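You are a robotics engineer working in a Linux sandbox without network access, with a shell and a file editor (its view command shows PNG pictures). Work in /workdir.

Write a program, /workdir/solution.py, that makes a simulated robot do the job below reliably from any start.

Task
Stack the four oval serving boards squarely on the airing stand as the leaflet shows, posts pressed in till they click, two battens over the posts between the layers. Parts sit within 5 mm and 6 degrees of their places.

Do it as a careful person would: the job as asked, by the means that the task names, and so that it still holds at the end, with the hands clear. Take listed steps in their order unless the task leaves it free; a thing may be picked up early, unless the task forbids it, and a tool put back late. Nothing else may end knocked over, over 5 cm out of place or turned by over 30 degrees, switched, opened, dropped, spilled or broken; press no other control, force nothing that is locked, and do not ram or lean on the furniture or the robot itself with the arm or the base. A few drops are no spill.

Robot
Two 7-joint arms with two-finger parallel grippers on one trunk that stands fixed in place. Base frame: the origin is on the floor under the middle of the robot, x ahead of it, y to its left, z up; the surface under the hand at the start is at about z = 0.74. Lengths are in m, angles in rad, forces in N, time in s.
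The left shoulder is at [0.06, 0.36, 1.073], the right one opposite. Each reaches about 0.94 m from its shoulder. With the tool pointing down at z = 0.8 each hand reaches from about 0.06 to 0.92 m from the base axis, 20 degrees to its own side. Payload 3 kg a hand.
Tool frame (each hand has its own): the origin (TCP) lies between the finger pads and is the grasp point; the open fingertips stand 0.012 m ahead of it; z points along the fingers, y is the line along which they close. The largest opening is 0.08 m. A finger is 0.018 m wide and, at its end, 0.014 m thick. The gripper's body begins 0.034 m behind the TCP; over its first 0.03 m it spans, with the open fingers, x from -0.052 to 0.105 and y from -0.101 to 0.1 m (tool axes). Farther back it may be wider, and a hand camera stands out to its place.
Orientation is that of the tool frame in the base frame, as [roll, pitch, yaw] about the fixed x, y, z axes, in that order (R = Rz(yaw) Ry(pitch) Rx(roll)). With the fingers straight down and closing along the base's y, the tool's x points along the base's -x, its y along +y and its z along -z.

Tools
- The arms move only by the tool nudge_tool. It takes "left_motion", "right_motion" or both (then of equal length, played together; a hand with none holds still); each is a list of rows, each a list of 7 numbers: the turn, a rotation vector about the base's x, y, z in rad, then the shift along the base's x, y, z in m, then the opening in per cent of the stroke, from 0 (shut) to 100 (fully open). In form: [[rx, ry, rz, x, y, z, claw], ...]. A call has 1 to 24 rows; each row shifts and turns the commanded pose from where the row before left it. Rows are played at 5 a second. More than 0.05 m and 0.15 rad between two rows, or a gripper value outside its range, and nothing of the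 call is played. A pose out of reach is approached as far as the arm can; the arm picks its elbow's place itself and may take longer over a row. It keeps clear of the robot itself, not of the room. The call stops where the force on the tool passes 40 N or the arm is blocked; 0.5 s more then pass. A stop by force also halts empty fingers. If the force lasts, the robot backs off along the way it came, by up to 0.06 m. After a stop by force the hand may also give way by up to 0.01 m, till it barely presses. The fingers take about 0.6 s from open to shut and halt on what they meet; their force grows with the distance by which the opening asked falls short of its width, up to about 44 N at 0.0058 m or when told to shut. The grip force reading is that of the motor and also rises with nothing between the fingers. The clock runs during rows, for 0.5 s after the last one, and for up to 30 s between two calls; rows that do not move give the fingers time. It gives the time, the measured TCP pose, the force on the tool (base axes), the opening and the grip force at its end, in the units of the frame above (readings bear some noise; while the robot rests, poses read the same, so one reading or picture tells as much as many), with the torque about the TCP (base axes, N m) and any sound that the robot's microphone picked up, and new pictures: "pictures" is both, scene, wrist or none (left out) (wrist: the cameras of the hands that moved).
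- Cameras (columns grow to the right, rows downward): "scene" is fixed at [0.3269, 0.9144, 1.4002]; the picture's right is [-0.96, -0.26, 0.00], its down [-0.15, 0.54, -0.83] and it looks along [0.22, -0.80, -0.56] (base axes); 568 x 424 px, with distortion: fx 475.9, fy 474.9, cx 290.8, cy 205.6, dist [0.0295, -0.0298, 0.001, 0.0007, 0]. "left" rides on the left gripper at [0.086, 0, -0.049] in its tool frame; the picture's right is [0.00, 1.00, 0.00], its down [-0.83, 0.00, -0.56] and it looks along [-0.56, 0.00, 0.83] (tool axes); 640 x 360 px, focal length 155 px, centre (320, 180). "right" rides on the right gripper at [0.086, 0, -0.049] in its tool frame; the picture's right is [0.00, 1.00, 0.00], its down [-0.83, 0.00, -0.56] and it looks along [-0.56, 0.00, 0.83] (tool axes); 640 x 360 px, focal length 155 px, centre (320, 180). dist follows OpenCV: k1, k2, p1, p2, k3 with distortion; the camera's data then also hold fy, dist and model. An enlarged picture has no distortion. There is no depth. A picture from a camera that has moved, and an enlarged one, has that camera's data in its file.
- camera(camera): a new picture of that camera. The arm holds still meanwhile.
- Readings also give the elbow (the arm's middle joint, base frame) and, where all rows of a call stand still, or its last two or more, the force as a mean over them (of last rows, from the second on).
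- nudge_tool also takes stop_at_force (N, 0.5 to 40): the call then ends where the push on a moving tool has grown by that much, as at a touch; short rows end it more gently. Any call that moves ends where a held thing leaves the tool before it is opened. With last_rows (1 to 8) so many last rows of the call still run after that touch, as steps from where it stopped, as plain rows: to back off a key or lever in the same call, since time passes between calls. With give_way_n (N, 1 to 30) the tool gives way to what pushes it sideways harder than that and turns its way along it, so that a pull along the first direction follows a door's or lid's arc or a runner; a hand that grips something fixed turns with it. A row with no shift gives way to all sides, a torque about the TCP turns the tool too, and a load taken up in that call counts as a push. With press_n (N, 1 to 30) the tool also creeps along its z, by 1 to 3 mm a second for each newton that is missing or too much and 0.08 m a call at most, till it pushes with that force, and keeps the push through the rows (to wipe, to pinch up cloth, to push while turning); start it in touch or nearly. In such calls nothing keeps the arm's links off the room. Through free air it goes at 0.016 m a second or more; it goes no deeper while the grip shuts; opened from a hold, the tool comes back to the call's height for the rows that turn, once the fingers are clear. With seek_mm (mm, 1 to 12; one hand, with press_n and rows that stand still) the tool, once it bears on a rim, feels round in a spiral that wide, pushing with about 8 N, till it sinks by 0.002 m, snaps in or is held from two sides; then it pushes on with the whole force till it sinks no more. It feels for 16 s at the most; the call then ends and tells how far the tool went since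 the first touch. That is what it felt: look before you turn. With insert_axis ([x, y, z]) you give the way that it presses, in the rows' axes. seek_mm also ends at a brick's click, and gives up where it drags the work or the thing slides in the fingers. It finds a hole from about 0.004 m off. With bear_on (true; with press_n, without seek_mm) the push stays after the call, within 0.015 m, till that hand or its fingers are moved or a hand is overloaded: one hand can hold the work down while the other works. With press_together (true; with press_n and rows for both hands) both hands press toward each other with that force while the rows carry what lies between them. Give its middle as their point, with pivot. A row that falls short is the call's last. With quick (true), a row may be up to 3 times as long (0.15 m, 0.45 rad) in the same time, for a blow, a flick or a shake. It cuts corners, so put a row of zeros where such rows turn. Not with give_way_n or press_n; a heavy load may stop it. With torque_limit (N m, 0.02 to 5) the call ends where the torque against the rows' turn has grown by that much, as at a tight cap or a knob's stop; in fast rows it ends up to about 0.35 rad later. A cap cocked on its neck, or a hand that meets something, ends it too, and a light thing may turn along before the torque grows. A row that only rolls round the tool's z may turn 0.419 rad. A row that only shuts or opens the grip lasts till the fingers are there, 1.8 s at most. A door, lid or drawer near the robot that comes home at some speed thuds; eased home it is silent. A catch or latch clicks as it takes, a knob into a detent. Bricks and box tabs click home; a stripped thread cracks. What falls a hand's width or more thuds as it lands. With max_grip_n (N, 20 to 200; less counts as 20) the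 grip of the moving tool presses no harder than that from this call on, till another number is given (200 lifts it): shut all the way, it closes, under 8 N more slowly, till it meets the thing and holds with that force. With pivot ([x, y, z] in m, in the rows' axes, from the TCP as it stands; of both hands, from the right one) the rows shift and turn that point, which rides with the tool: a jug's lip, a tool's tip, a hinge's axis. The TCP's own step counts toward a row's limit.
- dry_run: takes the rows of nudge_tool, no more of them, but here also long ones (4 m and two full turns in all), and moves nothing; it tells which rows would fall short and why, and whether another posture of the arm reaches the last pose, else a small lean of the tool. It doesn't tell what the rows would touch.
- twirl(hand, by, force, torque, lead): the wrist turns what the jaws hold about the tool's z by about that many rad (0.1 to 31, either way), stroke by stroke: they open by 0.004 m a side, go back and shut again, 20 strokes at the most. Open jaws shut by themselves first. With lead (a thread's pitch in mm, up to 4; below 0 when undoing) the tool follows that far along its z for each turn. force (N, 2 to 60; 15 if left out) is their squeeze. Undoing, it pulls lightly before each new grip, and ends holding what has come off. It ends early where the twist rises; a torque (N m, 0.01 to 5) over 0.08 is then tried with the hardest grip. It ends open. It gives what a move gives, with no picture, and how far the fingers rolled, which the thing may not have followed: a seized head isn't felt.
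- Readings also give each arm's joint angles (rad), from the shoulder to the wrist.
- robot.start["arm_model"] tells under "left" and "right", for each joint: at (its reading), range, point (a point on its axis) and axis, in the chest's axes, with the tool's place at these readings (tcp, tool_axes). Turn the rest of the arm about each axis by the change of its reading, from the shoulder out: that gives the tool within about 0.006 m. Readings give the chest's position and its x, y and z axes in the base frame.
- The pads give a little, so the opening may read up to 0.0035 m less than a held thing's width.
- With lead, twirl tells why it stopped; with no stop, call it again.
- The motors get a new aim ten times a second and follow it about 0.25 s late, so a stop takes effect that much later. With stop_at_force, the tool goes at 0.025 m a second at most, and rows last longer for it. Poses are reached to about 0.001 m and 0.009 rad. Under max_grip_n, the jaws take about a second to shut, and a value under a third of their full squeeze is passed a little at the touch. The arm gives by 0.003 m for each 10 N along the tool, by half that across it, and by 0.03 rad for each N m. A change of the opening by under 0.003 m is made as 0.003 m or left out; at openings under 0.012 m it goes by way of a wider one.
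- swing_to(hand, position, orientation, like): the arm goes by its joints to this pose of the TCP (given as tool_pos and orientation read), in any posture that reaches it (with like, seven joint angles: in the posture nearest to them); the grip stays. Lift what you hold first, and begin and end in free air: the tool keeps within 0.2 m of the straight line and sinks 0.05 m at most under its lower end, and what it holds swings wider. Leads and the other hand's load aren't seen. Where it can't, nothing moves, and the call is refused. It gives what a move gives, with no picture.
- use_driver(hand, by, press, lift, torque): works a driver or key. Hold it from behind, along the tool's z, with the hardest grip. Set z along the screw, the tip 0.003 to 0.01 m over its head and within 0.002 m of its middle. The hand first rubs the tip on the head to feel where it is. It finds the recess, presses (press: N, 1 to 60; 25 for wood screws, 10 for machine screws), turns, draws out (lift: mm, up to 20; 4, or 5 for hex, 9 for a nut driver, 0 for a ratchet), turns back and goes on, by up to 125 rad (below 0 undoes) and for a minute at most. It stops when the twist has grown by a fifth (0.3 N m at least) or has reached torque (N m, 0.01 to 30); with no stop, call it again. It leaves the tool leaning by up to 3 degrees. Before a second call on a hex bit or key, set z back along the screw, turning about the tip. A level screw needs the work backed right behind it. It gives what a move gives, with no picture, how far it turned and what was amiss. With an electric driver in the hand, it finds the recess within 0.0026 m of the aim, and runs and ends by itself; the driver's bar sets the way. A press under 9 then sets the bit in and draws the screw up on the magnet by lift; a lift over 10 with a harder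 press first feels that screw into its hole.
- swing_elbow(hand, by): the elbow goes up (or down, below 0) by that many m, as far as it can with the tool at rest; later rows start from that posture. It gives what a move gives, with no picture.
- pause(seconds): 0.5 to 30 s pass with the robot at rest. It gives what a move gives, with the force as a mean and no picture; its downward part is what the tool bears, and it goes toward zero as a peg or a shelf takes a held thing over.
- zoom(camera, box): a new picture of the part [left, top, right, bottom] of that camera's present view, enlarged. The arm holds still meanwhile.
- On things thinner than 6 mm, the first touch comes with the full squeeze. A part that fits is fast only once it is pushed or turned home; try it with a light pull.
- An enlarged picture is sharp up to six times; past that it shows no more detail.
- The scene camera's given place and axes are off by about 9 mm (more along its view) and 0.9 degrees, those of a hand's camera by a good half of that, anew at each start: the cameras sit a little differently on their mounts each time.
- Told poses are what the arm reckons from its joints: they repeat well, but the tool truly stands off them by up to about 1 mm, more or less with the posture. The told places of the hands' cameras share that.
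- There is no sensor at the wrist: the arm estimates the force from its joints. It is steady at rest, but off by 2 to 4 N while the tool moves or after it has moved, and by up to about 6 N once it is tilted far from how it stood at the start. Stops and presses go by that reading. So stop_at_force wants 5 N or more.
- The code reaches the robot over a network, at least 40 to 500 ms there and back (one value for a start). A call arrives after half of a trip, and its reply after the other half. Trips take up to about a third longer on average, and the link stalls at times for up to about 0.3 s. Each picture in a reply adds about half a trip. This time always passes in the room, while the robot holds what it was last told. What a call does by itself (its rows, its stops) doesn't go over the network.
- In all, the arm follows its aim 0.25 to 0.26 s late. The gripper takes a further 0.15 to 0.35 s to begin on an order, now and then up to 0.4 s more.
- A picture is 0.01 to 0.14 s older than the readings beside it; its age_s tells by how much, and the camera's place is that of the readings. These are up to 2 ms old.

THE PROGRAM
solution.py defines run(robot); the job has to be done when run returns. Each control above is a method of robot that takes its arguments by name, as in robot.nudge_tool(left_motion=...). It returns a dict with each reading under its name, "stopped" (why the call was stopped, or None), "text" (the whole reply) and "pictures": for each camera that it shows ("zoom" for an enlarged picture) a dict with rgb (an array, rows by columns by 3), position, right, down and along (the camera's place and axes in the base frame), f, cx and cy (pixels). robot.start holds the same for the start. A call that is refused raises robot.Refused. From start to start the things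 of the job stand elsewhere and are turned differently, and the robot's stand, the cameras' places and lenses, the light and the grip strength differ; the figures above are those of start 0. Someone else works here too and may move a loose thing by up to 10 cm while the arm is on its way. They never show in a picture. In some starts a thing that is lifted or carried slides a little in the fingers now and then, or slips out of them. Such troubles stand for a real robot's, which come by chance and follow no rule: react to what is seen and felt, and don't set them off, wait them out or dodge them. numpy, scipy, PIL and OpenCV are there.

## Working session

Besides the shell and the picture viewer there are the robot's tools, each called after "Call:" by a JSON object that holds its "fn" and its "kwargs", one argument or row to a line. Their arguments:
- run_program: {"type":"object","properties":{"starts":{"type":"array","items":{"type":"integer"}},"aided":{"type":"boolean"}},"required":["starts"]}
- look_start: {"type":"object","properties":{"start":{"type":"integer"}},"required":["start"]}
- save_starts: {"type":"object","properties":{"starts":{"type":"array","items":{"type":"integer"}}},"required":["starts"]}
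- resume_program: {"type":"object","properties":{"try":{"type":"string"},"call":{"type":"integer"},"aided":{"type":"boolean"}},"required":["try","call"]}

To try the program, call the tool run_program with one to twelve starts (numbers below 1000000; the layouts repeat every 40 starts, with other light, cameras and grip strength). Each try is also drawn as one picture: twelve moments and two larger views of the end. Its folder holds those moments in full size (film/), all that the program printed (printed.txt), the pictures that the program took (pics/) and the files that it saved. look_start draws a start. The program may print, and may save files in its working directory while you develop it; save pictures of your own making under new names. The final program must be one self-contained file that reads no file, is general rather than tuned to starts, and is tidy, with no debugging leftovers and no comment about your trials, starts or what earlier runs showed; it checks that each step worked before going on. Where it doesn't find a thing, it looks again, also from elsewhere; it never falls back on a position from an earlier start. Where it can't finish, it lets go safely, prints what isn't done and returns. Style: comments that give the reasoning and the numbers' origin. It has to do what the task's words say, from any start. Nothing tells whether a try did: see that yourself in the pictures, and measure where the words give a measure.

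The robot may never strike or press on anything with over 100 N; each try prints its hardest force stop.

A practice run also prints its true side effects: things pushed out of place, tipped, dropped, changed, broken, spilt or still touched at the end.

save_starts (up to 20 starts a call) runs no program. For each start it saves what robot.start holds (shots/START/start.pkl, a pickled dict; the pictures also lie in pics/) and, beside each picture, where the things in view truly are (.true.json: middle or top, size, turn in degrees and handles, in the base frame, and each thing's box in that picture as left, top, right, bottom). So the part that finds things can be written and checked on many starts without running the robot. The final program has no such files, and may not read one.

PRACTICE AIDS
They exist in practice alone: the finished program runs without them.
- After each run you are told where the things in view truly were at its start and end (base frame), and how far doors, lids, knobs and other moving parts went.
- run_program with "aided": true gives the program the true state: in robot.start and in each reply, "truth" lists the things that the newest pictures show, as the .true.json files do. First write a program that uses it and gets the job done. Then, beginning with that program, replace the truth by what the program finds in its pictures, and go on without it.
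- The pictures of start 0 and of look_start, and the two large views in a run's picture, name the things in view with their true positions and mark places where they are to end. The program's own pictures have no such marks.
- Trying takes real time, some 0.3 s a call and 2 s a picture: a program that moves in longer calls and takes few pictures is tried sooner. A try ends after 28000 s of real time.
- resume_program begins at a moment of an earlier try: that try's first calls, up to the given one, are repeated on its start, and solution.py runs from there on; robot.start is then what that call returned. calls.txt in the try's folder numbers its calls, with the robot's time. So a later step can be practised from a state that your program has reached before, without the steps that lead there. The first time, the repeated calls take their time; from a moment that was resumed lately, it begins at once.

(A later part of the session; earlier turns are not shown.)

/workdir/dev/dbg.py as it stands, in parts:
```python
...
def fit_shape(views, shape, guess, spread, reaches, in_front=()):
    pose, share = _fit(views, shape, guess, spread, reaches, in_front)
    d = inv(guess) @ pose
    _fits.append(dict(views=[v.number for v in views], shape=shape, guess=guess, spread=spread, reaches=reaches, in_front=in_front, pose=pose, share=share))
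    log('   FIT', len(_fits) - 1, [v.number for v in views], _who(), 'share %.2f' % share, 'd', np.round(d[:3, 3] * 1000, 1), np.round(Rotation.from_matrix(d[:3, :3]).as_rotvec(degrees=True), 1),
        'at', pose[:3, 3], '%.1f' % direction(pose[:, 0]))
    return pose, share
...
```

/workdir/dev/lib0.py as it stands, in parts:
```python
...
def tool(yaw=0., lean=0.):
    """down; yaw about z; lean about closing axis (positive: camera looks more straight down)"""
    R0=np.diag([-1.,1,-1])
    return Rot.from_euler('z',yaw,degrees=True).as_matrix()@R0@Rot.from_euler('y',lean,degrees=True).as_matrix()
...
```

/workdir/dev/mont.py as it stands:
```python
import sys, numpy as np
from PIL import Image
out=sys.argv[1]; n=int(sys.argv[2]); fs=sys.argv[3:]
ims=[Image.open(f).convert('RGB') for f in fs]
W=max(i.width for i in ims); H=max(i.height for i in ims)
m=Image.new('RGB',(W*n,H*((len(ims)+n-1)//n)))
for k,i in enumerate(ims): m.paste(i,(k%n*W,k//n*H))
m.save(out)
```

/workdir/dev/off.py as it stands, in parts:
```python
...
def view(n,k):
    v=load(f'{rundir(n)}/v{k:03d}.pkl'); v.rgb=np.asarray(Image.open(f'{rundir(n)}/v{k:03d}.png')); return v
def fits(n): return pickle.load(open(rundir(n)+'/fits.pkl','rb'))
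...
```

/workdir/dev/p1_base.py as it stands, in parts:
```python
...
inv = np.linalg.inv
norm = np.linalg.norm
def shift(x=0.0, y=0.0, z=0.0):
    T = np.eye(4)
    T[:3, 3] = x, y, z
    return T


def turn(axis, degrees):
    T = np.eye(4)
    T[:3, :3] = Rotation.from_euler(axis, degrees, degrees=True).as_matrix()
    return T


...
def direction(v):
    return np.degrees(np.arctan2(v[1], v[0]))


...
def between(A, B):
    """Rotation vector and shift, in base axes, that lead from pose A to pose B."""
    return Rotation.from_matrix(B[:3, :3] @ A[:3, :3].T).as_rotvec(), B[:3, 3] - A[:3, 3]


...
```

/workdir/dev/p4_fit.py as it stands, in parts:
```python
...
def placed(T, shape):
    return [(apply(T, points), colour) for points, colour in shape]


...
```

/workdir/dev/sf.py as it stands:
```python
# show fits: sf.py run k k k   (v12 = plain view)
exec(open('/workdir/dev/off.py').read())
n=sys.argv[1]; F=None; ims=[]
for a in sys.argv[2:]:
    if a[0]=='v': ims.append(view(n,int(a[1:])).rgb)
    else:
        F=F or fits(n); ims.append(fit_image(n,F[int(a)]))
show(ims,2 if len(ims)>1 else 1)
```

View /tmp/a.png

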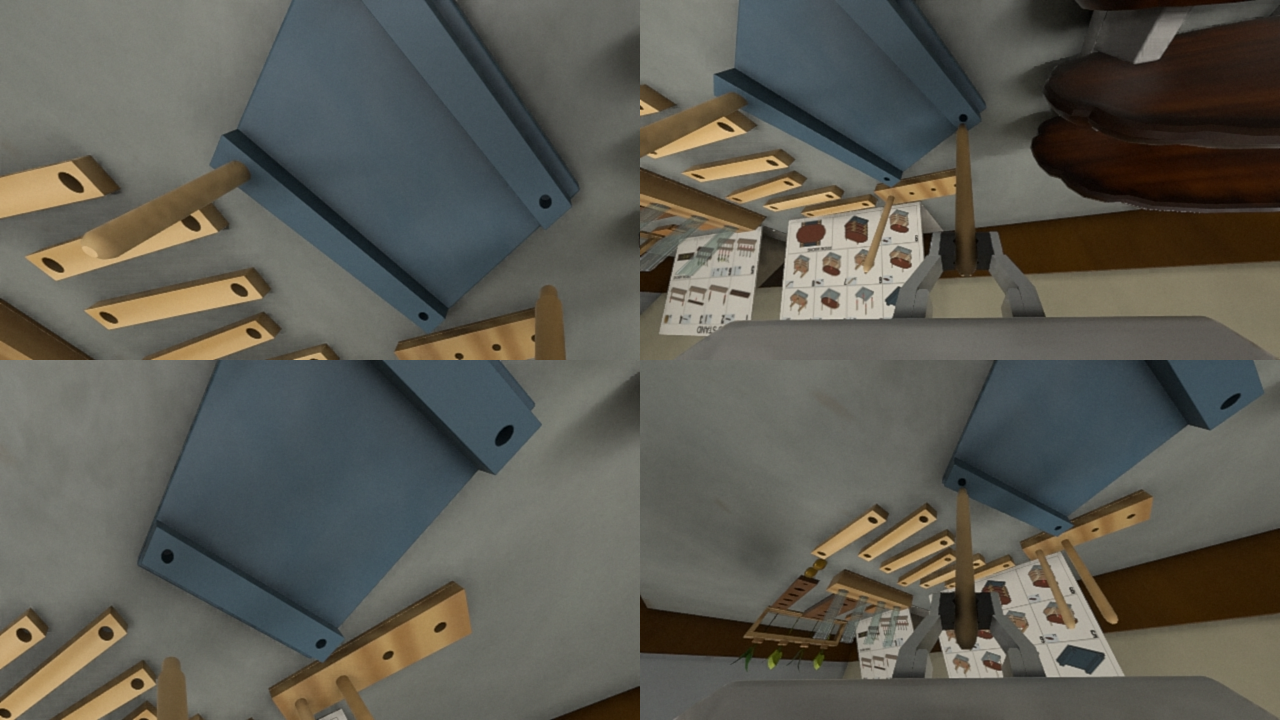

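```bash
cd /workdir && for d in runs/015* runs/016*; do echo $d; grep -E 'TROUBLE|see_own|FIT.*\] square_board|FIT.*put_batten|FIT.*refit<square' $d/log.txt | grep -v LOOK | grep -v 'refit<put_b'| sed 's/  */ /g; s/ at .*\] / /' | cut -c1-110; done
```

```text
runs/015_start0
 FIT 34 [37] see_own<take_board share 0.89 d [-0. -1.1 1.2] [0. 0.1 0.1] -101.4
 FIT 35 [38] see_own<put_board share 0.70 d [-2.5 1.3 0.7] [ 0. -0.3 3.6] 93.9
 FIT 37 [40] fit<refit<square_board share 0.72 d [1. 0.8 0. ] [0. 0. 0.3] -89.2
 FIT 38 [41] square_board share 0.96 d [0.4 0.3 0.4] [-0. 0. 0.2] -88.9
TROUBLE the fingers met something on the way down close_on<take_batten
 FIT 53 [46] put_batten share 0.92 d [ 0.2 0.4 -0.9] [-0. 2.6 0.1] 0.7
 FIT 61 [50] put_batten share 0.87 d [-0.6 -0.1 0.8] [0. 1.5 0.2] 1.2
 FIT 64 [53] see_own<take_board share 0.88 d [ 0.9 -1.1 0.7] [-0.1 0. 0.4] -101.4
 FIT 65 [54] see_own<put_board share 0.70 d [-0.7 1. 0.1] [-0. -0.3 2.7] 93.6
 FIT 67 [56] fit<refit<square_board share 0.65 d [ 0.8 -1.3 0. ] [ 0. 0. -0.2] -89.1
 FIT 68 [57] square_board share 0.94 d [1.8 1.2 0.4] [0. 0. 1.2] -87.9
 FIT 74 [60] put_batten share 0.90 d [ 0.4 -1. 1.1] [0. 1.3 0.3] 1.3
 FIT 80 [64] put_batten share 0.90 d [ 0.4 -0.5 1. ] [0. 1.2 0.4] 1.3
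 FIT 83 [67] see_own<take_board share 0.72 d [-0.2 -0.4 1. ] [0. 0.2 0.2] -101.3
 FIT 84 [68] see_own<put_board share 0.75 d [-0.1 0.6 0.3] [-0. -0.4 4.8] 95.2
 FIT 86 [70] fit<refit<square_board share 0.49 d [ 1.1 -2. 0. ] [ 0. 0. -0.2] -89.2
 FIT 87 [71] square_board share 0.97 d [1.6 2.9 0.2] [0. 0. 1.3] -87.9
 FIT 88 [72] fit<refit<square_board share 0.54 d [-0.3 -0.1 0. ] [0. 0. 0.] -89.1
 FIT 89 [73] square_board share 0.95 d [ 1.7 -0.3 0.4] [-0. -0. 1.1] -88.0
 FIT 93 [76] put_batten share 0.97 d [ 0.1 -0.2 0.9] [0. 1.4 0. ] 0.9
 FIT 99 [82] put_batten share 0.93 d [ 0.7 -0.5 0.7] [0. 1.6 0.2] 2.1
 FIT 102 [85] see_own<take_board share 0.79 d [-0.8 1. 1.1] [ 0. 0.1 -0.2] -101.3
 FIT 103 [86] see_own<put_board share 0.74 d [-1.7 0.7 0.3] [-0. -0.4 4.5] 95.3
 FIT 105 [88] fit<refit<square_board share 0.58 d [ 1. -1. 0.] [ 0. 0. -0.3] -89.1
 FIT 106 [89] square_board share 0.95 d [ 1.2 1.6 -0.1] [-0. -0. 1.4] -87.7
runs/016_start1
TROUBLE a post does not click put_post
TROUBLE the socket or the peg is not to be seen put_post
TROUBLE a post does not click put_post
runs/016_start10
TROUBLE the left arm was stopped on its way move<travel<take_board
TROUBLE the left arm was stopped on its way move<travel<take_board
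TROUBLE a board is no longer where it was take_board
runs/016_start15
TROUBLE a peg does not find its socket put_post
 FIT 41 [45] see_own<put_board share 0.66 d [ 1. -1.7 0.3] [ 0.1 -0. 0.7] 116.6
 FIT 42 [46] fit<refit<square_board share 0.70 d [1. 1.3 0. ] [ 0. 0. -0.2] -64.4
 FIT 43 [46] square_board share 0.98 d [-0.1 0.7 0.8] [0. 0. 2.] -62.5
 FIT 51 [49] put_batten share 0.97 d [ 0.4 1.1 -3.2] [-0. 0.5 -0.5] 25.2
 FIT 59 [52] put_batten share 0.91 d [ 0.9 0.8 -2.4] [-0. 0.2 -0.3] 25.0
 FIT 62 [54] see_own<put_board share 0.70 d [ 0.5 -0.3 0.3] [-0.1 -0.3 -0.5] 114.7
 FIT 63 [55] fit<refit<square_board share 0.48 d [-0.2 0.1 0. ] [0. 0. 0.2] -64.5
 FIT 64 [55] square_board share 0.92 d [-2.5 3.2 0.5] [ 0.1 -0. 2.7] -61.8
 FIT 65 [56] fit<refit<square_board share 0.56 d [0.2 0.1 0. ] [ 0. 0. -0.] -64.5
 FIT 66 [56] square_board share 0.97 d [-2.5 -0.5 0.5] [0. 0. 2.2] -62.2
 FIT 72 [59] put_batten share 0.87 d [ 0.5 1.2 -4. ] [-0. 2. -0.3] 25.3
 FIT 78 [62] put_batten share 0.97 d [ 0.2 -1.4 -3.4] [ 0. -0.8 -0.5] 24.7
 FIT 81 [64] see_own<put_board share 0.69 d [-0.5 1.3 -0.4] [-0.1 -0.3 -1. ] 114.2
 FIT 82 [65] fit<refit<square_board share 0.43 d [-1. 0.9 0. ] [0. 0. 0.5] -64.4
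 FIT 83 [65] square_board share 0.97 d [-0.6 3.7 0.5] [0.1 0. 2.2] -62.2
 FIT 84 [66] fit<refit<square_board share 0.45 d [-0.2 -0.1 0. ] [ 0. 0. -0.1] -64.5
 FIT 85 [66] square_board share 0.98 d [-0.9 0.1 0.4] [0. 0. 2.] -62.5
 FIT 89 [69] put_batten share 0.97 d [ 0.1 1.9 -4.5] [-0. 2.5 -0.5] 25.0
 FIT 96 [75] put_batten share 0.93 d [-1. 0. -2.3] [ 0. -0.1 -0.3] 25.0
 FIT 100 [78] see_own<put_board share 0.71 d [-0.4 2.3 -0.9] [-0.1 0.1 -1.8] 114.2
 FIT 101 [79] fit<refit<square_board share 0.52 d [-2.8 -0.1 0. ] [0. 0. 0.2] -64.2
 FIT 102 [79] square_board share 0.97 d [2.8 2.7 0.4] [0.1 0. 4. ] -60.2
 FIT 103 [80] fit<refit<square_board share 0.50 d [0.2 0.6 0. ] [0. 0. 0.1] -64.1
 FIT 104 [80] square_board share 0.97 d [0.5 2.3 0.5] [0. 0. 4.] -60.1
runs/016_start19
 FIT 33 [37] see_own<put_board share 0.81 d [-5. -2.3 0.3] [-0.1 0.1 0.4] 83.5
 FIT 34 [38] fit<refit<square_board share 0.66 d [0.9 1.3 0. ] [0. 0. 0.4] -96.4
 FIT 35 [38] square_board share 0.93 d [ 2. -2.7 -0.7] [0. 0. 1.4] -94.9
 FIT 36 [39] fit<refit<square_board share 0.70 d [ 0.1 -0.1 0. ] [0. 0. 0.] -96.4
 FIT 37 [39] square_board share 0.93 d [ 2. -0.2 -0.7] [0. 0. 1.1] -95.2
 FIT 45 [42] put_batten share 0.98 d [0.8 0.1 0.4] [-0. 1.6 0.1] 173.7
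 FIT 53 [45] put_batten share 0.98 d [-0.1 -0.3 -0.8] [0. 2.5 0.3] -6.1
 FIT 56 [47] see_own<put_board share 0.76 d [ 3.5 -2.1 0.7] [0. 0. 0.7] 84.5
 FIT 57 [48] fit<refit<square_board share 0.67 d [-1.7 0.8 0. ] [ 0. 0. -0.2] -96.3
 FIT 58 [48] square_board share 0.96 d [ 2.9 0.4 -0.7] [0. 0. 0.9] -95.4
 FIT 64 [51] put_batten share 0.97 d [-0.9 0.6 0. ] [-0. -1.5 0.2] -5.9
 FIT 67 [53] put_batten share 0.98 d [ 0.8 -0.7 0.3] [ 0. -0.3 -0. ] -6.1
 FIT 74 [57] put_batten share 0.95 d [ 0.3 0.2 -0.6] [0. 2.2 0.1] -6.0
 FIT 77 [59] see_own<put_board share 0.80 d [ 2.4 -1.6 0.3] [0. 0.2 0.2] 84.2
 FIT 78 [60] fit<refit<square_board share 0.62 d [-1.4 0.7 0. ] [ 0. 0. -0.1] -96.3
 FIT 79 [60] square_board share 0.97 d [ 3.2 0.8 -0.8] [-0. -0. 1.5] -94.8
 FIT 80 [61] fit<refit<square_board share 0.63 d [0. 0.2 0. ] [0. 0. 0.] -96.3
 FIT 81 [61] square_board share 0.97 d [-1.1 0.8 -0.7] [ 0. -0. 1.6] -94.7
 FIT 85 [64] put_batten share 1.00 d [-0.3 -0. 1. ] [-0. -1.3 0.1] -6.4
 FIT 91 [69] put_batten share 0.84 d [-0.4 -0.3 -0.1] [0. 2.7 0. ] -6.1
 FIT 94 [71] see_own<put_board share 0.72 d [ 5.3 -4.4 0.2] [-0.1 0.1 8.7] 92.0
 FIT 95 [72] fit<refit<square_board share 0.49 d [-1.4 0.4 0. ] [0. 0. 0.] -96.2
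 FIT 96 [72] square_board share 0.97 d [-5.4 2.5 -1. ] [ 0. -0. 1.6] -94.7
 FIT 97 [73] fit<refit<square_board share 0.49 d [-0.1 0.1 0. ] [0. 0. 0.1] -96.1
 FIT 98 [73] square_board share 0.97 d [-1.5 2.5 -1. ] [ 0. -0. 1.5] -94.6
runs/016_start28
 FIT 35 [37] see_own<put_board share 0.69 d [ 1.5 -0.8 0.3] [ 0. 0. -0.3] -161.2
 FIT 36 [38] fit<refit<square_board share 0.74 d [0.2 1.3 0. ] [ 0. 0. -0.5] 18.4
 FIT 37 [38] square_board share 0.96 d [-3.7 -3.9 -1.1] [ 0. 0. -3.3] 15.1
 FIT 38 [39] fit<refit<square_board share 0.73 d [ 0.1 -0.3 0. ] [ 0. 0. -0.] 18.4
 FIT 39 [39] square_board share 0.93 d [-3.5 1.7 -0.8] [ 0. 0. -2.9] 15.5
 FIT 40 [40] fit<refit<square_board share 0.75 d [-0.1 -0.1 0. ] [0. 0. 0.] 18.5
 FIT 41 [40] square_board share 0.93 d [-0.1 1.6 -0.8] [ 0. 0.1 -3. ] 15.4
 FIT 49 [43] put_batten share 0.95 d [-0.2 -1. 0. ] [0. 1.3 0.2] -71.3
 FIT 57 [46] put_batten share 0.79 d [-0.1 -1.1 1.7] [0. 0.1 0.3] -71.5
 FIT 60 [48] see_own<put_board share 0.75 d [ 0.6 -1.4 1.7] [ 0.2 -0.1 -0.5] -162.1
 FIT 61 [49] fit<refit<square_board share 0.68 d [0.2 0.9 0. ] [0. 0. 0.1] 18.4
 FIT 62 [49] square_board share 0.95 d [-3.4 -4.1 -1.1] [-0. 0. -3.2] 15.2
 FIT 63 [50] fit<refit<square_board share 0.64 d [-0.3 0.2 0. ] [0. 0. 0.] 18.5
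 FIT 64 [50] square_board share 0.94 d [-3.9 2.6 -1.1] [ 0. 0. -2.7] 15.7
 FIT 65 [51] fit<refit<square_board share 0.62 d [-0.1 0.2 0. ] [ 0. 0. -0.] 18.5
 FIT 66 [51] square_board share 0.94 d [-0.3 2.3 -1.3] [ 0. 0. -2.8] 15.6
 FIT 72 [54] put_batten share 0.88 d [ 0.1 -0.1 -1.4] [ 0. -4.3 -0. ] -71.7
 FIT 78 [57] put_batten share 0.98 d [0.1 1.7 0.1] [-0. 0.2 0.5] 108.7
 FIT 81 [59] see_own<put_board share 0.85 d [ 1.1 -1.2 0.9] [ 0.1 0.2 -0.6] -162.1
 FIT 82 [60] fit<refit<square_board share 0.59 d [0.7 0.7 0. ] [ 0. 0. -0.1] 18.4
 FIT 83 [60] square_board share 0.92 d [-3.9 -4.1 -1.1] [ 0. 0.1 -3.4] 14.9
 FIT 84 [61] fit<refit<square_board share 0.52 d [-0.4 -0.1 0. ] [0. 0. 0.1] 18.4
 FIT 85 [61] square_board share 0.94 d [-4.1 2.5 -1. ] [ 0. 0. -2.6] 15.8
 FIT 86 [62] fit<refit<square_board share 0.59 d [0.4 0.2 0. ] [ 0. 0. -0.] 18.4
 FIT 87 [62] square_board share 0.91 d [-1. 2.5 -1.1] [ 0. 0. -2.7] 15.7
TROUBLE a batten is no longer where it was take_batten
 FIT 94 [67] put_batten share 1.00 d [ 0.1 -0.4 -0. ] [0. 2. 0.] 108.5
TROUBLE a batten cannot be taken take_batten
TROUBLE a batten cannot be taken take_batten
TROUBLE a batten cannot be taken take_batten
runs/016_start8
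 FIT 34 [37] see_own<put_board share 0.75 d [-0.4 -0.1 1.2] [-0.2 0.1 0. ] 97.5
 FIT 35 [38] fit<refit<square_board share 0.77 d [0.8 0.5 0. ] [0. 0. 0.2] -82.4
 FIT 36 [38] square_board share 0.97 d [ 2.4 -3. 0.2] [0. 0. 2.4] -80.0
 FIT 37 [39] fit<refit<square_board share 0.81 d [-0.3 -0.1 0. ] [ 0. 0. -0.] -82.4
 FIT 38 [39] square_board share 0.95 d [2.5 0.4 0.1] [0. 0. 2.2] -80.3
 FIT 46 [42] put_batten share 1.00 d [0.5 0.2 1.4] [-0. -1.1 -0. ] 7.8
 FIT 54 [45] put_batten share 0.99 d [ 0.2 -0.1 -1.4] [0. 0.2 0.1] 7.6
 FIT 57 [47] see_own<put_board share 0.69 d [ 2.5 -0.2 1.6] [-0.3 0. 0.5] 98.7
 FIT 58 [48] fit<refit<square_board share 0.75 d [-1.2 0.5 0. ] [ 0. 0. -0.4] -82.4
 FIT 59 [48] square_board share 0.93 d [ 2. -2.6 -0.1] [-0. 0. 3.4] -79.0
 FIT 60 [49] fit<refit<square_board share 0.68 d [0.3 0.1 0. ] [ 0. 0. -0.] -82.4
 FIT 61 [49] square_board share 0.93 d [ 2.3 1.1 -0. ] [0. 0. 3.1] -79.3
 FIT 67 [52] put_batten share 0.95 d [ 0.5 -1. 1.3] [ 0. -0.9 -0.5] 7.4
 FIT 74 [56] put_batten share 0.97 d [ 0.6 0. -0.9] [ 0. -0.2 -0. ] 7.8
 FIT 77 [58] see_own<put_board share 0.79 d [-0.7 0.6 1.2] [-0.4 0.1 -0.3] 97.7
 FIT 78 [59] fit<refit<square_board share 0.59 d [-0.7 0.3 0. ] [ 0. 0. -0.3] -82.4
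 FIT 79 [59] square_board share 0.96 d [ 2.7 -1.2 -0. ] [0. 0. 2.8] -79.6
TROUBLE a batten cannot be taken take_batten
TROUBLE a batten cannot be taken take_batten
TROUBLE a batten cannot be taken take_batten
```

```bash
cd /workdir && grep -B4 TROUBLE runs/016_start19/log.txt | cut -c1-170; grep -E 'FIT.*refit' runs/016_start19/log.txt | sed 's/  */ /g' | cut -c1-140;  python3 dev/sf.py 16.19 68 69 95 92
```

```text
   FIT 64 [51] put_batten share 0.97 d [-0.9  0.6  0. ] [-0.  -1.5  0.2] at [0.5956 0.177  0.9979] -5.9
   FIT 65 [51] fit<refit<put_batten share 0.31 d [ 0.1 -1.3  0. ] [0.  0.  0.1] at [0.6125 0.1321 0.74  ] -96.3
   LOOK 52 right refit<put_batten zoom 1.0
   FIT 66 [52] fit<refit<put_batten share 0.20 d [0.3 1.8 0. ] [0. 0. 1.] at [0.6195 0.1274 0.74  ] -100.4
TROUBLE the stand is not to be seen refit<put_batten
 FIT 15 [12] fit<refit<put_post share 0.83 d [0.6 1.4 0. ] [0. 0. 0.1] at [0.6139 0.1321 0.74 ] -95.9
 FIT 18 [16] fit<refit<put_post share 0.57 d [-0.9 -1.3 0. ] [ 0. 0. -0.3] at [0.6127 0.1331 0.74 ] -96.2
 FIT 21 [20] fit<refit<put_post share 0.97 d [ 0.7 -0.8 0. ] [0. 0. 0.2] at [0.6118 0.1325 0.74 ] -96.0
 FIT 24 [24] fit<refit<put_post share 0.87 d [-0.9 0.9 0. ] [ 0. 0. -0.8] at [0.6128 0.1333 0.74 ] -96.8
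 FIT 34 [38] fit<refit<square_board share 0.66 d [0.9 1.3 0. ] [0. 0. 0.4] at [0.614 0.1323 0.74 ] -96.4
 FIT 36 [39] fit<refit<square_board share 0.70 d [ 0.1 -0.1 0. ] [0. 0. 0.] at [0.6139 0.1322 0.74 ] -96.4
 FIT 46 [42] fit<refit<put_batten share 0.46 d [ 0.3 -1. 0. ] [ 0. 0. -0.] at [0.6129 0.132 0.74 ] -96.4
 FIT 54 [45] fit<refit<put_batten share 0.48 d [1.6 0.1 0. ] [0. 0. 0.2] at [0.6128 0.1304 0.74 ] -96.1
 FIT 57 [48] fit<refit<square_board share 0.67 d [-1.7 0.8 0. ] [ 0. 0. -0.2] at [0.6138 0.1321 0.74 ] -96.3
 FIT 65 [51] fit<refit<put_batten share 0.31 d [ 0.1 -1.3 0. ] [0. 0. 0.1] at [0.6125 0.1321 0.74 ] -96.3
 FIT 66 [52] fit<refit<put_batten share 0.20 d [0.3 1.8 0. ] [0. 0. 1.] at [0.6195 0.1274 0.74 ] -100.4
 FIT 68 [53] fit<refit<put_batten share 0.33 d [ 0.5 -0.8 0. ] [0. 0. 0.] at [0.613 0.1317 0.74 ] -96.3
 FIT 69 [54] fit<refit<put_batten share 0.34 d [-3.5 -1.4 0. ] [ 0. 0. -0.] at [0.6128 0.1317 0.74 ] -96.3
 FIT 75 [57] fit<refit<put_batten share 0.51 d [ 1. -0.3 0. ] [0. 0. 0.2] at [0.6125 0.1307 0.74 ] -96.2
 FIT 78 [60] fit<refit<square_board share 0.62 d [-1.4 0.7 0. ] [ 0. 0. -0.1] at [0.6133 0.132 0.74 ] -96.3
 FIT 80 [61] fit<refit<square_board share 0.63 d [0. 0.2 0. ] [0. 0. 0.] at [0.6135 0.132 0.74 ] -96.3
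 FIT 86 [64] fit<refit<put_batten share 0.41 d [ 0.1 -1.1 0. ] [0. 0. 0.2] at [0.6123 0.132 0.74 ] -96.1
 FIT 92 [69] fit<refit<put_batten share 0.42 d [1.2 0.5 0. ] [ 0. 0. -0.2] at [0.6127 0.1307 0.74 ] -96.3
 FIT 95 [72] fit<refit<square_board share 0.49 d [-1.4 0.4 0. ] [0. 0. 0.] at [0.6132 0.1321 0.74 ] -96.2
 FIT 97 [73] fit<refit<square_board share 0.49 d [-0.1 0.1 0. ] [0. 0. 0.1] at [0.6133 0.1322 0.74 ] -96.1
```

View /tmp/a.png

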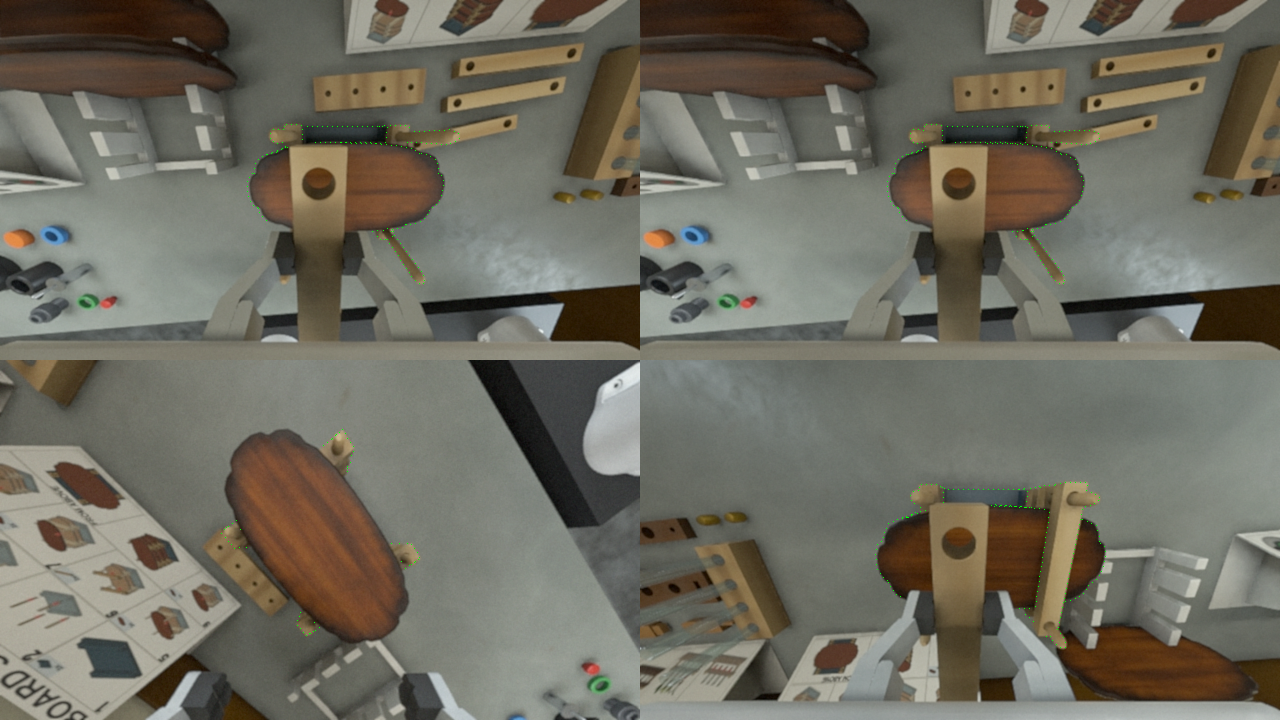

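```bash
cd /workdir && cat > /tmp/t1.py <<'E'
exec(open('/workdir/dev/off.py').read())
def test(run,k,spread,reaches,axis):
    f=fits(run)[k]; v=view(run,f['views'][0]); ref=f['pose']
    tcp=v.tool
    out=[]
    for dz,rot in ((0,0),(-.01,0),(-.02,0),(0,10),(0,-10),(0,20),(0,-20),(-.01,15),(-.01,-15)):
        g=shift(z=-dz)@tcp@turn('y',rot)@inv(tcp)@ref if axis else tcp@shift(z=dz)@turn('y',rot)@inv(tcp)@ref
        p,s=fit_shape([v],f['shape'],g,spread,reaches)
        r,w=between(ref,p)
        out.append('%.0f/%.1f(%.2f)'%(norm(w)*1000,np.degrees(norm(r)),s))
    print(run,k,*out)
for run,k in (('15.0',34),('15.0',64),('15.0',83),('15.0',35),('16.15',100),('16.19',94),('16.28',35)):
    test(run,k,[0.015,0.015,0.001,0.005,0.005,0.2],[0.02,0.01,0.01,0.005,0.0025,0.0015],0)
for run,k in (('15.0',53),('16.15',72),('16.19',64),('16.28',72)):
    test(run,k,[0.006,0.0005,0.01,0.003,0.2,0.004],[0.02,0.02,0.01,0.005,0.0025,0.0015],0)
print('stand')
for run in ('16.19','16.15','16.28'):
  F=fits(run)
  for k,f in enumerate(F):
    if len(f['shape'])>8 and f['reaches']==[0.005,0.0025,0.0015] and k%2:
        v=view(run,f['views'][0])
        o=[]
        for d in (0,.01,.03,.06):
            for a in ((0,) if d==0 else (0,100)):
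                p,s=fit_shape([v],f['shape'],f['pose']@turn('z',a)@shift(d)@turn('z',-a),f['spread'],[.005,.0025],f['in_front']); o.append('%.2f'%s)
        print(run,k,'%.2f'%f['share'],*o)
E
python3 /tmp/t1.py
```

```text
15.0 34 1/0.1(0.86) 1/0.4(0.89) 1/0.4(0.89) 0/0.3(0.87) 1/0.9(0.91) 0/0.2(0.88) 2/1.0(0.91) 0/0.2(0.85) 2/1.1(0.89)
15.0 64 0/0.1(0.87) 1/0.3(0.86) 1/0.3(0.86) 0/0.1(0.87) 1/0.7(0.88) 13/2.3(0.73) 1/0.6(0.89) 0/0.1(0.87) 1/0.9(0.90)
15.0 83 0/0.2(0.76) 1/0.7(0.78) 1/0.6(0.78) 1/0.8(0.77) 4/0.7(0.78) 7/0.2(0.69) 5/0.3(0.78) 6/0.2(0.72) 5/0.3(0.79)
15.0 35 1/0.9(0.70) 3/0.8(0.73) 2/0.5(0.72) 15/1.1(0.82) 1/0.2(0.73) 15/1.0(0.82) 1/0.6(0.73) 16/1.1(0.82) 1/0.4(0.73)
16.15 100 0/0.1(0.73) 1/1.1(0.75) 2/1.5(0.73) 0/0.1(0.71) 2/1.8(0.67) 34/14.9(0.44) 3/2.6(0.72) 23/0.8(0.56) 4/3.1(0.71)
16.19 94 7/1.3(0.70) 7/0.6(0.75) 7/0.5(0.76) 16/14.1(0.81) 7/0.8(0.69) 20/13.6(0.80) 2/0.9(0.71) 18/14.1(0.82) 7/0.4(0.76)
16.28 35 0/0.1(0.69) 0/0.1(0.68) 0/0.2(0.72) 0/0.2(0.69) 0/0.1(0.69) 12/1.5(0.68) 0/0.4(0.74) 8/0.8(0.59) 0/0.1(0.69)
15.0 53 1/1.1(0.95) 1/1.0(0.95) 1/0.9(0.95) 2/1.3(0.95) 2/1.1(0.93) 2/1.4(0.96) 0/0.4(0.93) 2/1.3(0.93) 0/0.3(0.93)
16.15 72 2/1.6(0.96) 2/1.6(0.94) 2/1.4(0.94) 2/1.7(0.93) 2/1.4(0.96) 17/11.9(0.59) 2/1.5(0.94) 2/1.6(0.96) 2/1.6(0.94)
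16.19 64 1/0.8(0.98) 0/0.4(0.97) 0/0.3(0.97) 1/0.7(0.97) 0/0.3(0.97) 2/1.2(0.98) 0/0.2(0.97) 1/0.6(0.95) 0/0.1(0.97)
16.28 72 3/2.3(0.98) 3/2.2(0.96) 3/2.1(0.98) 3/2.3(0.98) 3/2.2(0.98) 3/2.4(0.96) 3/2.1(0.98) 3/2.3(0.98) 3/2.1(0.98)
stand
16.19 57 0.67 0.90 0.90 0.85 0.19 0.08 0.23 0.12
16.19 65 0.31 0.52 0.57 0.19 0.16 0.13 0.08 0.05
16.19 69 0.34 0.47 0.59 0.20 0.14 0.05 0.07 0.04
16.19 75 0.51 0.67 0.80 0.54 0.13 0.19 0.12 0.16
16.19 95 0.49 0.69 0.73 0.63 0.00 0.19 0.00 0.12
16.19 97 0.49 0.71 0.81 0.68 0.00 0.26 0.00 0.09
16.15 63 0.48 0.65 0.75 0.69 0.21 0.10 0.11 0.10
16.15 65 0.56 0.71 0.78 0.73 0.25 0.08 0.17 0.09
16.15 73 0.48 0.58 0.54 0.46 0.19 0.12 0.14 0.17
16.15 79 0.46 0.60 0.64 0.46 0.15 0.14 0.16 0.14
16.15 91 0.35 0.48 0.36 0.36 0.17 0.15 0.10 0.12
16.15 97 0.33 0.41 0.29 0.33 0.12 0.10 0.14 0.18
16.15 101 0.52 0.62 0.19 0.41 0.00 0.22 0.00 0.18
16.15 103 0.50 0.57 0.44 0.43 0.08 0.23 0.00 0.18
16.28 61 0.68 0.80 0.84 0.80 0.18 0.00 0.11 0.03
16.28 63 0.64 0.76 0.89 0.87 0.26 0.00 0.18 0.10
16.28 65 0.62 0.75 0.83 0.90 0.25 0.00 0.19 0.07
16.28 73 0.53 0.67 0.74 0.62 0.26 0.11 0.14 0.07
16.28 79 0.51 0.66 0.72 0.32 0.18 0.30 0.16 0.19
16.28 95 0.38 0.53 0.55 0.50 0.23 0.08 0.21 0.06
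```

```bash
cd /workdir && cat > /tmp/t1.py <<'E'
exec(open('/workdir/dev/off.py').read())
def fit_held(v,shape,guess,spread,reaches):
    pivot=guess.copy(); pivot[:3,3]=v.tool[:3,3]
    rel=inv(pivot)@guess
    p,s=fit_shape([v],placed(rel,shape),pivot,spread,reaches)
    return p@rel,s,inv(pivot)@p
def test(run,k,spread,reaches):
    f=fits(run)[k]; v=view(run,f['views'][0]); ref=f['guess']
    tcp=v.tool
    out=[]
    for dz,rot in ((0,0),(-.015,0),(0,10),(0,-10),(0,20),(0,-20),(-.01,15)):
        g=tcp@shift(z=dz)@turn('y',rot)@inv(tcp)@ref
        p,s,_=fit_held(v,f['shape'],g,spread,reaches)
        piv=ref.copy(); piv[:3,3]=tcp[:3,3]
        d=inv(piv)@p@inv(ref)@piv
        out.append('%.0f,%.0f/%.1f(%.2f)'%(d[0,3]*1000,d[1,3]*1000,direction(d[:,0]),s))
    print(run,k,*out)
for run,ks in (('15.0',(34,64,83,102,35,65,84,103)),('16.15',(41,62,81,100)),('16.19',(33,56,77,94)),('16.28',(35,60)),('16.8',(34,57))):
  for k in ks:
    test(run,k,[0.004,0.008,0.001,0.005,0.005,0.15],[0.012,0.012,0.008,0.005,0.0025,0.0015])
E
python3 /tmp/t1.py; python3 dev/sf.py 16.19 94 33 && cp /tmp/a.png /tmp/b.png &&  python3 dev/sf.py 15.0 34 35 && python3 dev/mont.py /tmp/a.png 1 /tmp/a.png /tmp/b.png
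```

```text
15.0 34 -0,-1/0.3(0.90) -2,-0/0.7(0.84) -1,-1/0.4(0.86) 0,-1/-0.2(0.87) -0,-1/0.3(0.85) 1,-0/-0.7(0.89) -0,-1/0.0(0.86)
15.0 64 0,-1/0.4(0.88) -2,-1/1.4(0.89) 0,-1/0.7(0.88) 1,-1/0.3(0.89) -0,-1/0.7(0.85) 1,-0/-0.0(0.86) 0,-1/0.6(0.88)
15.0 83 0,-0/-0.0(0.74) -2,-0/0.9(0.73) 4,-1/1.4(0.73) 1,0/-0.4(0.77) 4,-2/1.7(0.70) 1,1/-1.0(0.79) 4,-1/1.3(0.73)
15.0 102 -0,1/-0.4(0.79) -2,1/0.2(0.81) -1,1/-0.1(0.79) -0,1/-0.5(0.81) 3,-0/1.0(0.75) 1,2/-1.2(0.84) -1,1/-0.1(0.79)
15.0 35 -3,3/1.9(0.72) -5,3/3.3(0.73) 2,2/3.9(0.79) -3,4/1.8(0.72) 3,1/4.7(0.77) -2,4/0.7(0.70) 4,2/3.4(0.77)
15.0 65 -2,3/1.8(0.71) -4,3/2.9(0.70) 3,1/4.6(0.77) -2,4/1.1(0.68) 2,-1/5.8(0.78) -2,4/0.6(0.71) 2,0/5.0(0.76)
15.0 84 -6,4/3.8(0.72) -7,3/4.6(0.68) 1,1/6.5(0.73) -5,4/2.4(0.64) 2,1/6.3(0.74) -3,6/0.6(0.60) 3,2/5.0(0.78)
15.0 103 -5,4/2.2(0.71) -7,4/3.9(0.72) 3,1/5.4(0.77) -3,5/1.2(0.59) 2,1/6.1(0.79) -2,5/0.4(0.56) 2,2/5.0(0.76)
16.15 41 0,-1/0.7(0.69) -1,-1/1.3(0.69) -0,-2/1.3(0.69) -2,0/-1.3(0.66) 8,-4/7.9(0.41) -1,0/-1.8(0.68) 1,3/17.0(0.45)
16.15 62 2,-2/1.2(0.68) -2,-1/0.7(0.68) 2,-2/1.7(0.69) 1,-1/-0.5(0.70) 11,-3/5.6(0.50) 1,-0/-0.7(0.68) 11,-0/6.3(0.46)
16.15 81 -1,1/-0.7(0.69) -3,1/0.4(0.67) 0,-0/1.2(0.69) 0,1/-1.3(0.71) 2,3/19.4(0.42) 0,1/-1.4(0.72) 2,4/13.1(0.39)
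16.15 100 1,1/-1.6(0.71) -1,2/-0.7(0.67) -0,1/-1.1(0.69) 2,1/-2.3(0.75) 2,4/17.4(0.44) 2,2/-2.4(0.75) 1,4/16.8(0.45)
16.19 33 -3,-2/-0.8(0.80) -5,-2/-0.1(0.82) -3,-2/-1.0(0.80) -1,-2/-2.2(0.78) -0,-2/-0.8(0.65) -0,-1/-2.6(0.81) -5,10/18.9(0.68)
16.19 56 2,-1/0.9(0.77) -1,-1/2.0(0.77) 2,-2/1.2(0.74) 2,-1/0.7(0.79) -3,10/18.2(0.71) 3,-2/0.8(0.75) -4,10/18.3(0.68)
16.19 77 1,-1/0.6(0.83) -2,-1/2.2(0.78) 1,-2/1.0(0.75) 2,-1/0.3(0.79) 1,-2/1.3(0.74) 3,-1/-0.4(0.82) -3,11/18.0(0.72)
16.19 94 2,-1/9.4(0.73) -1,-2/10.4(0.72) 2,-2/9.6(0.71) 2,-2/9.5(0.72) 2,-2/9.6(0.72) -5,-0/7.3(0.67) -5,9/22.6(0.82)
16.28 35 2,-1/-0.3(0.72) 3,-1/-1.0(0.72) 2,-1/-0.4(0.69) 1,-1/-0.1(0.71) -3,-3/-2.1(0.62) 1,-1/0.4(0.72) -3,-2/-0.6(0.60)
16.28 60 1,-1/-0.6(0.73) 2,-1/-1.0(0.76) 1,-1/-0.6(0.76) 1,-1/-0.3(0.75) -2,-3/-1.7(0.60) 1,-1/-0.4(0.75) 1,-1/-0.4(0.72)
16.8 34 -0,0/-0.1(0.74) -7,18/3.6(0.81) -2,9/9.5(0.78) 0,0/-0.5(0.72) -3,9/10.0(0.77) 6,8/-13.7(0.69) -3,9/10.0(0.77)
16.8 57 2,0/0.8(0.70) -12,21/1.7(0.83) -1,8/9.4(0.77) 1,0/0.8(0.72) -2,8/10.0(0.77) 4,9/-14.7(0.76) -2,9/9.6(0.76)
```

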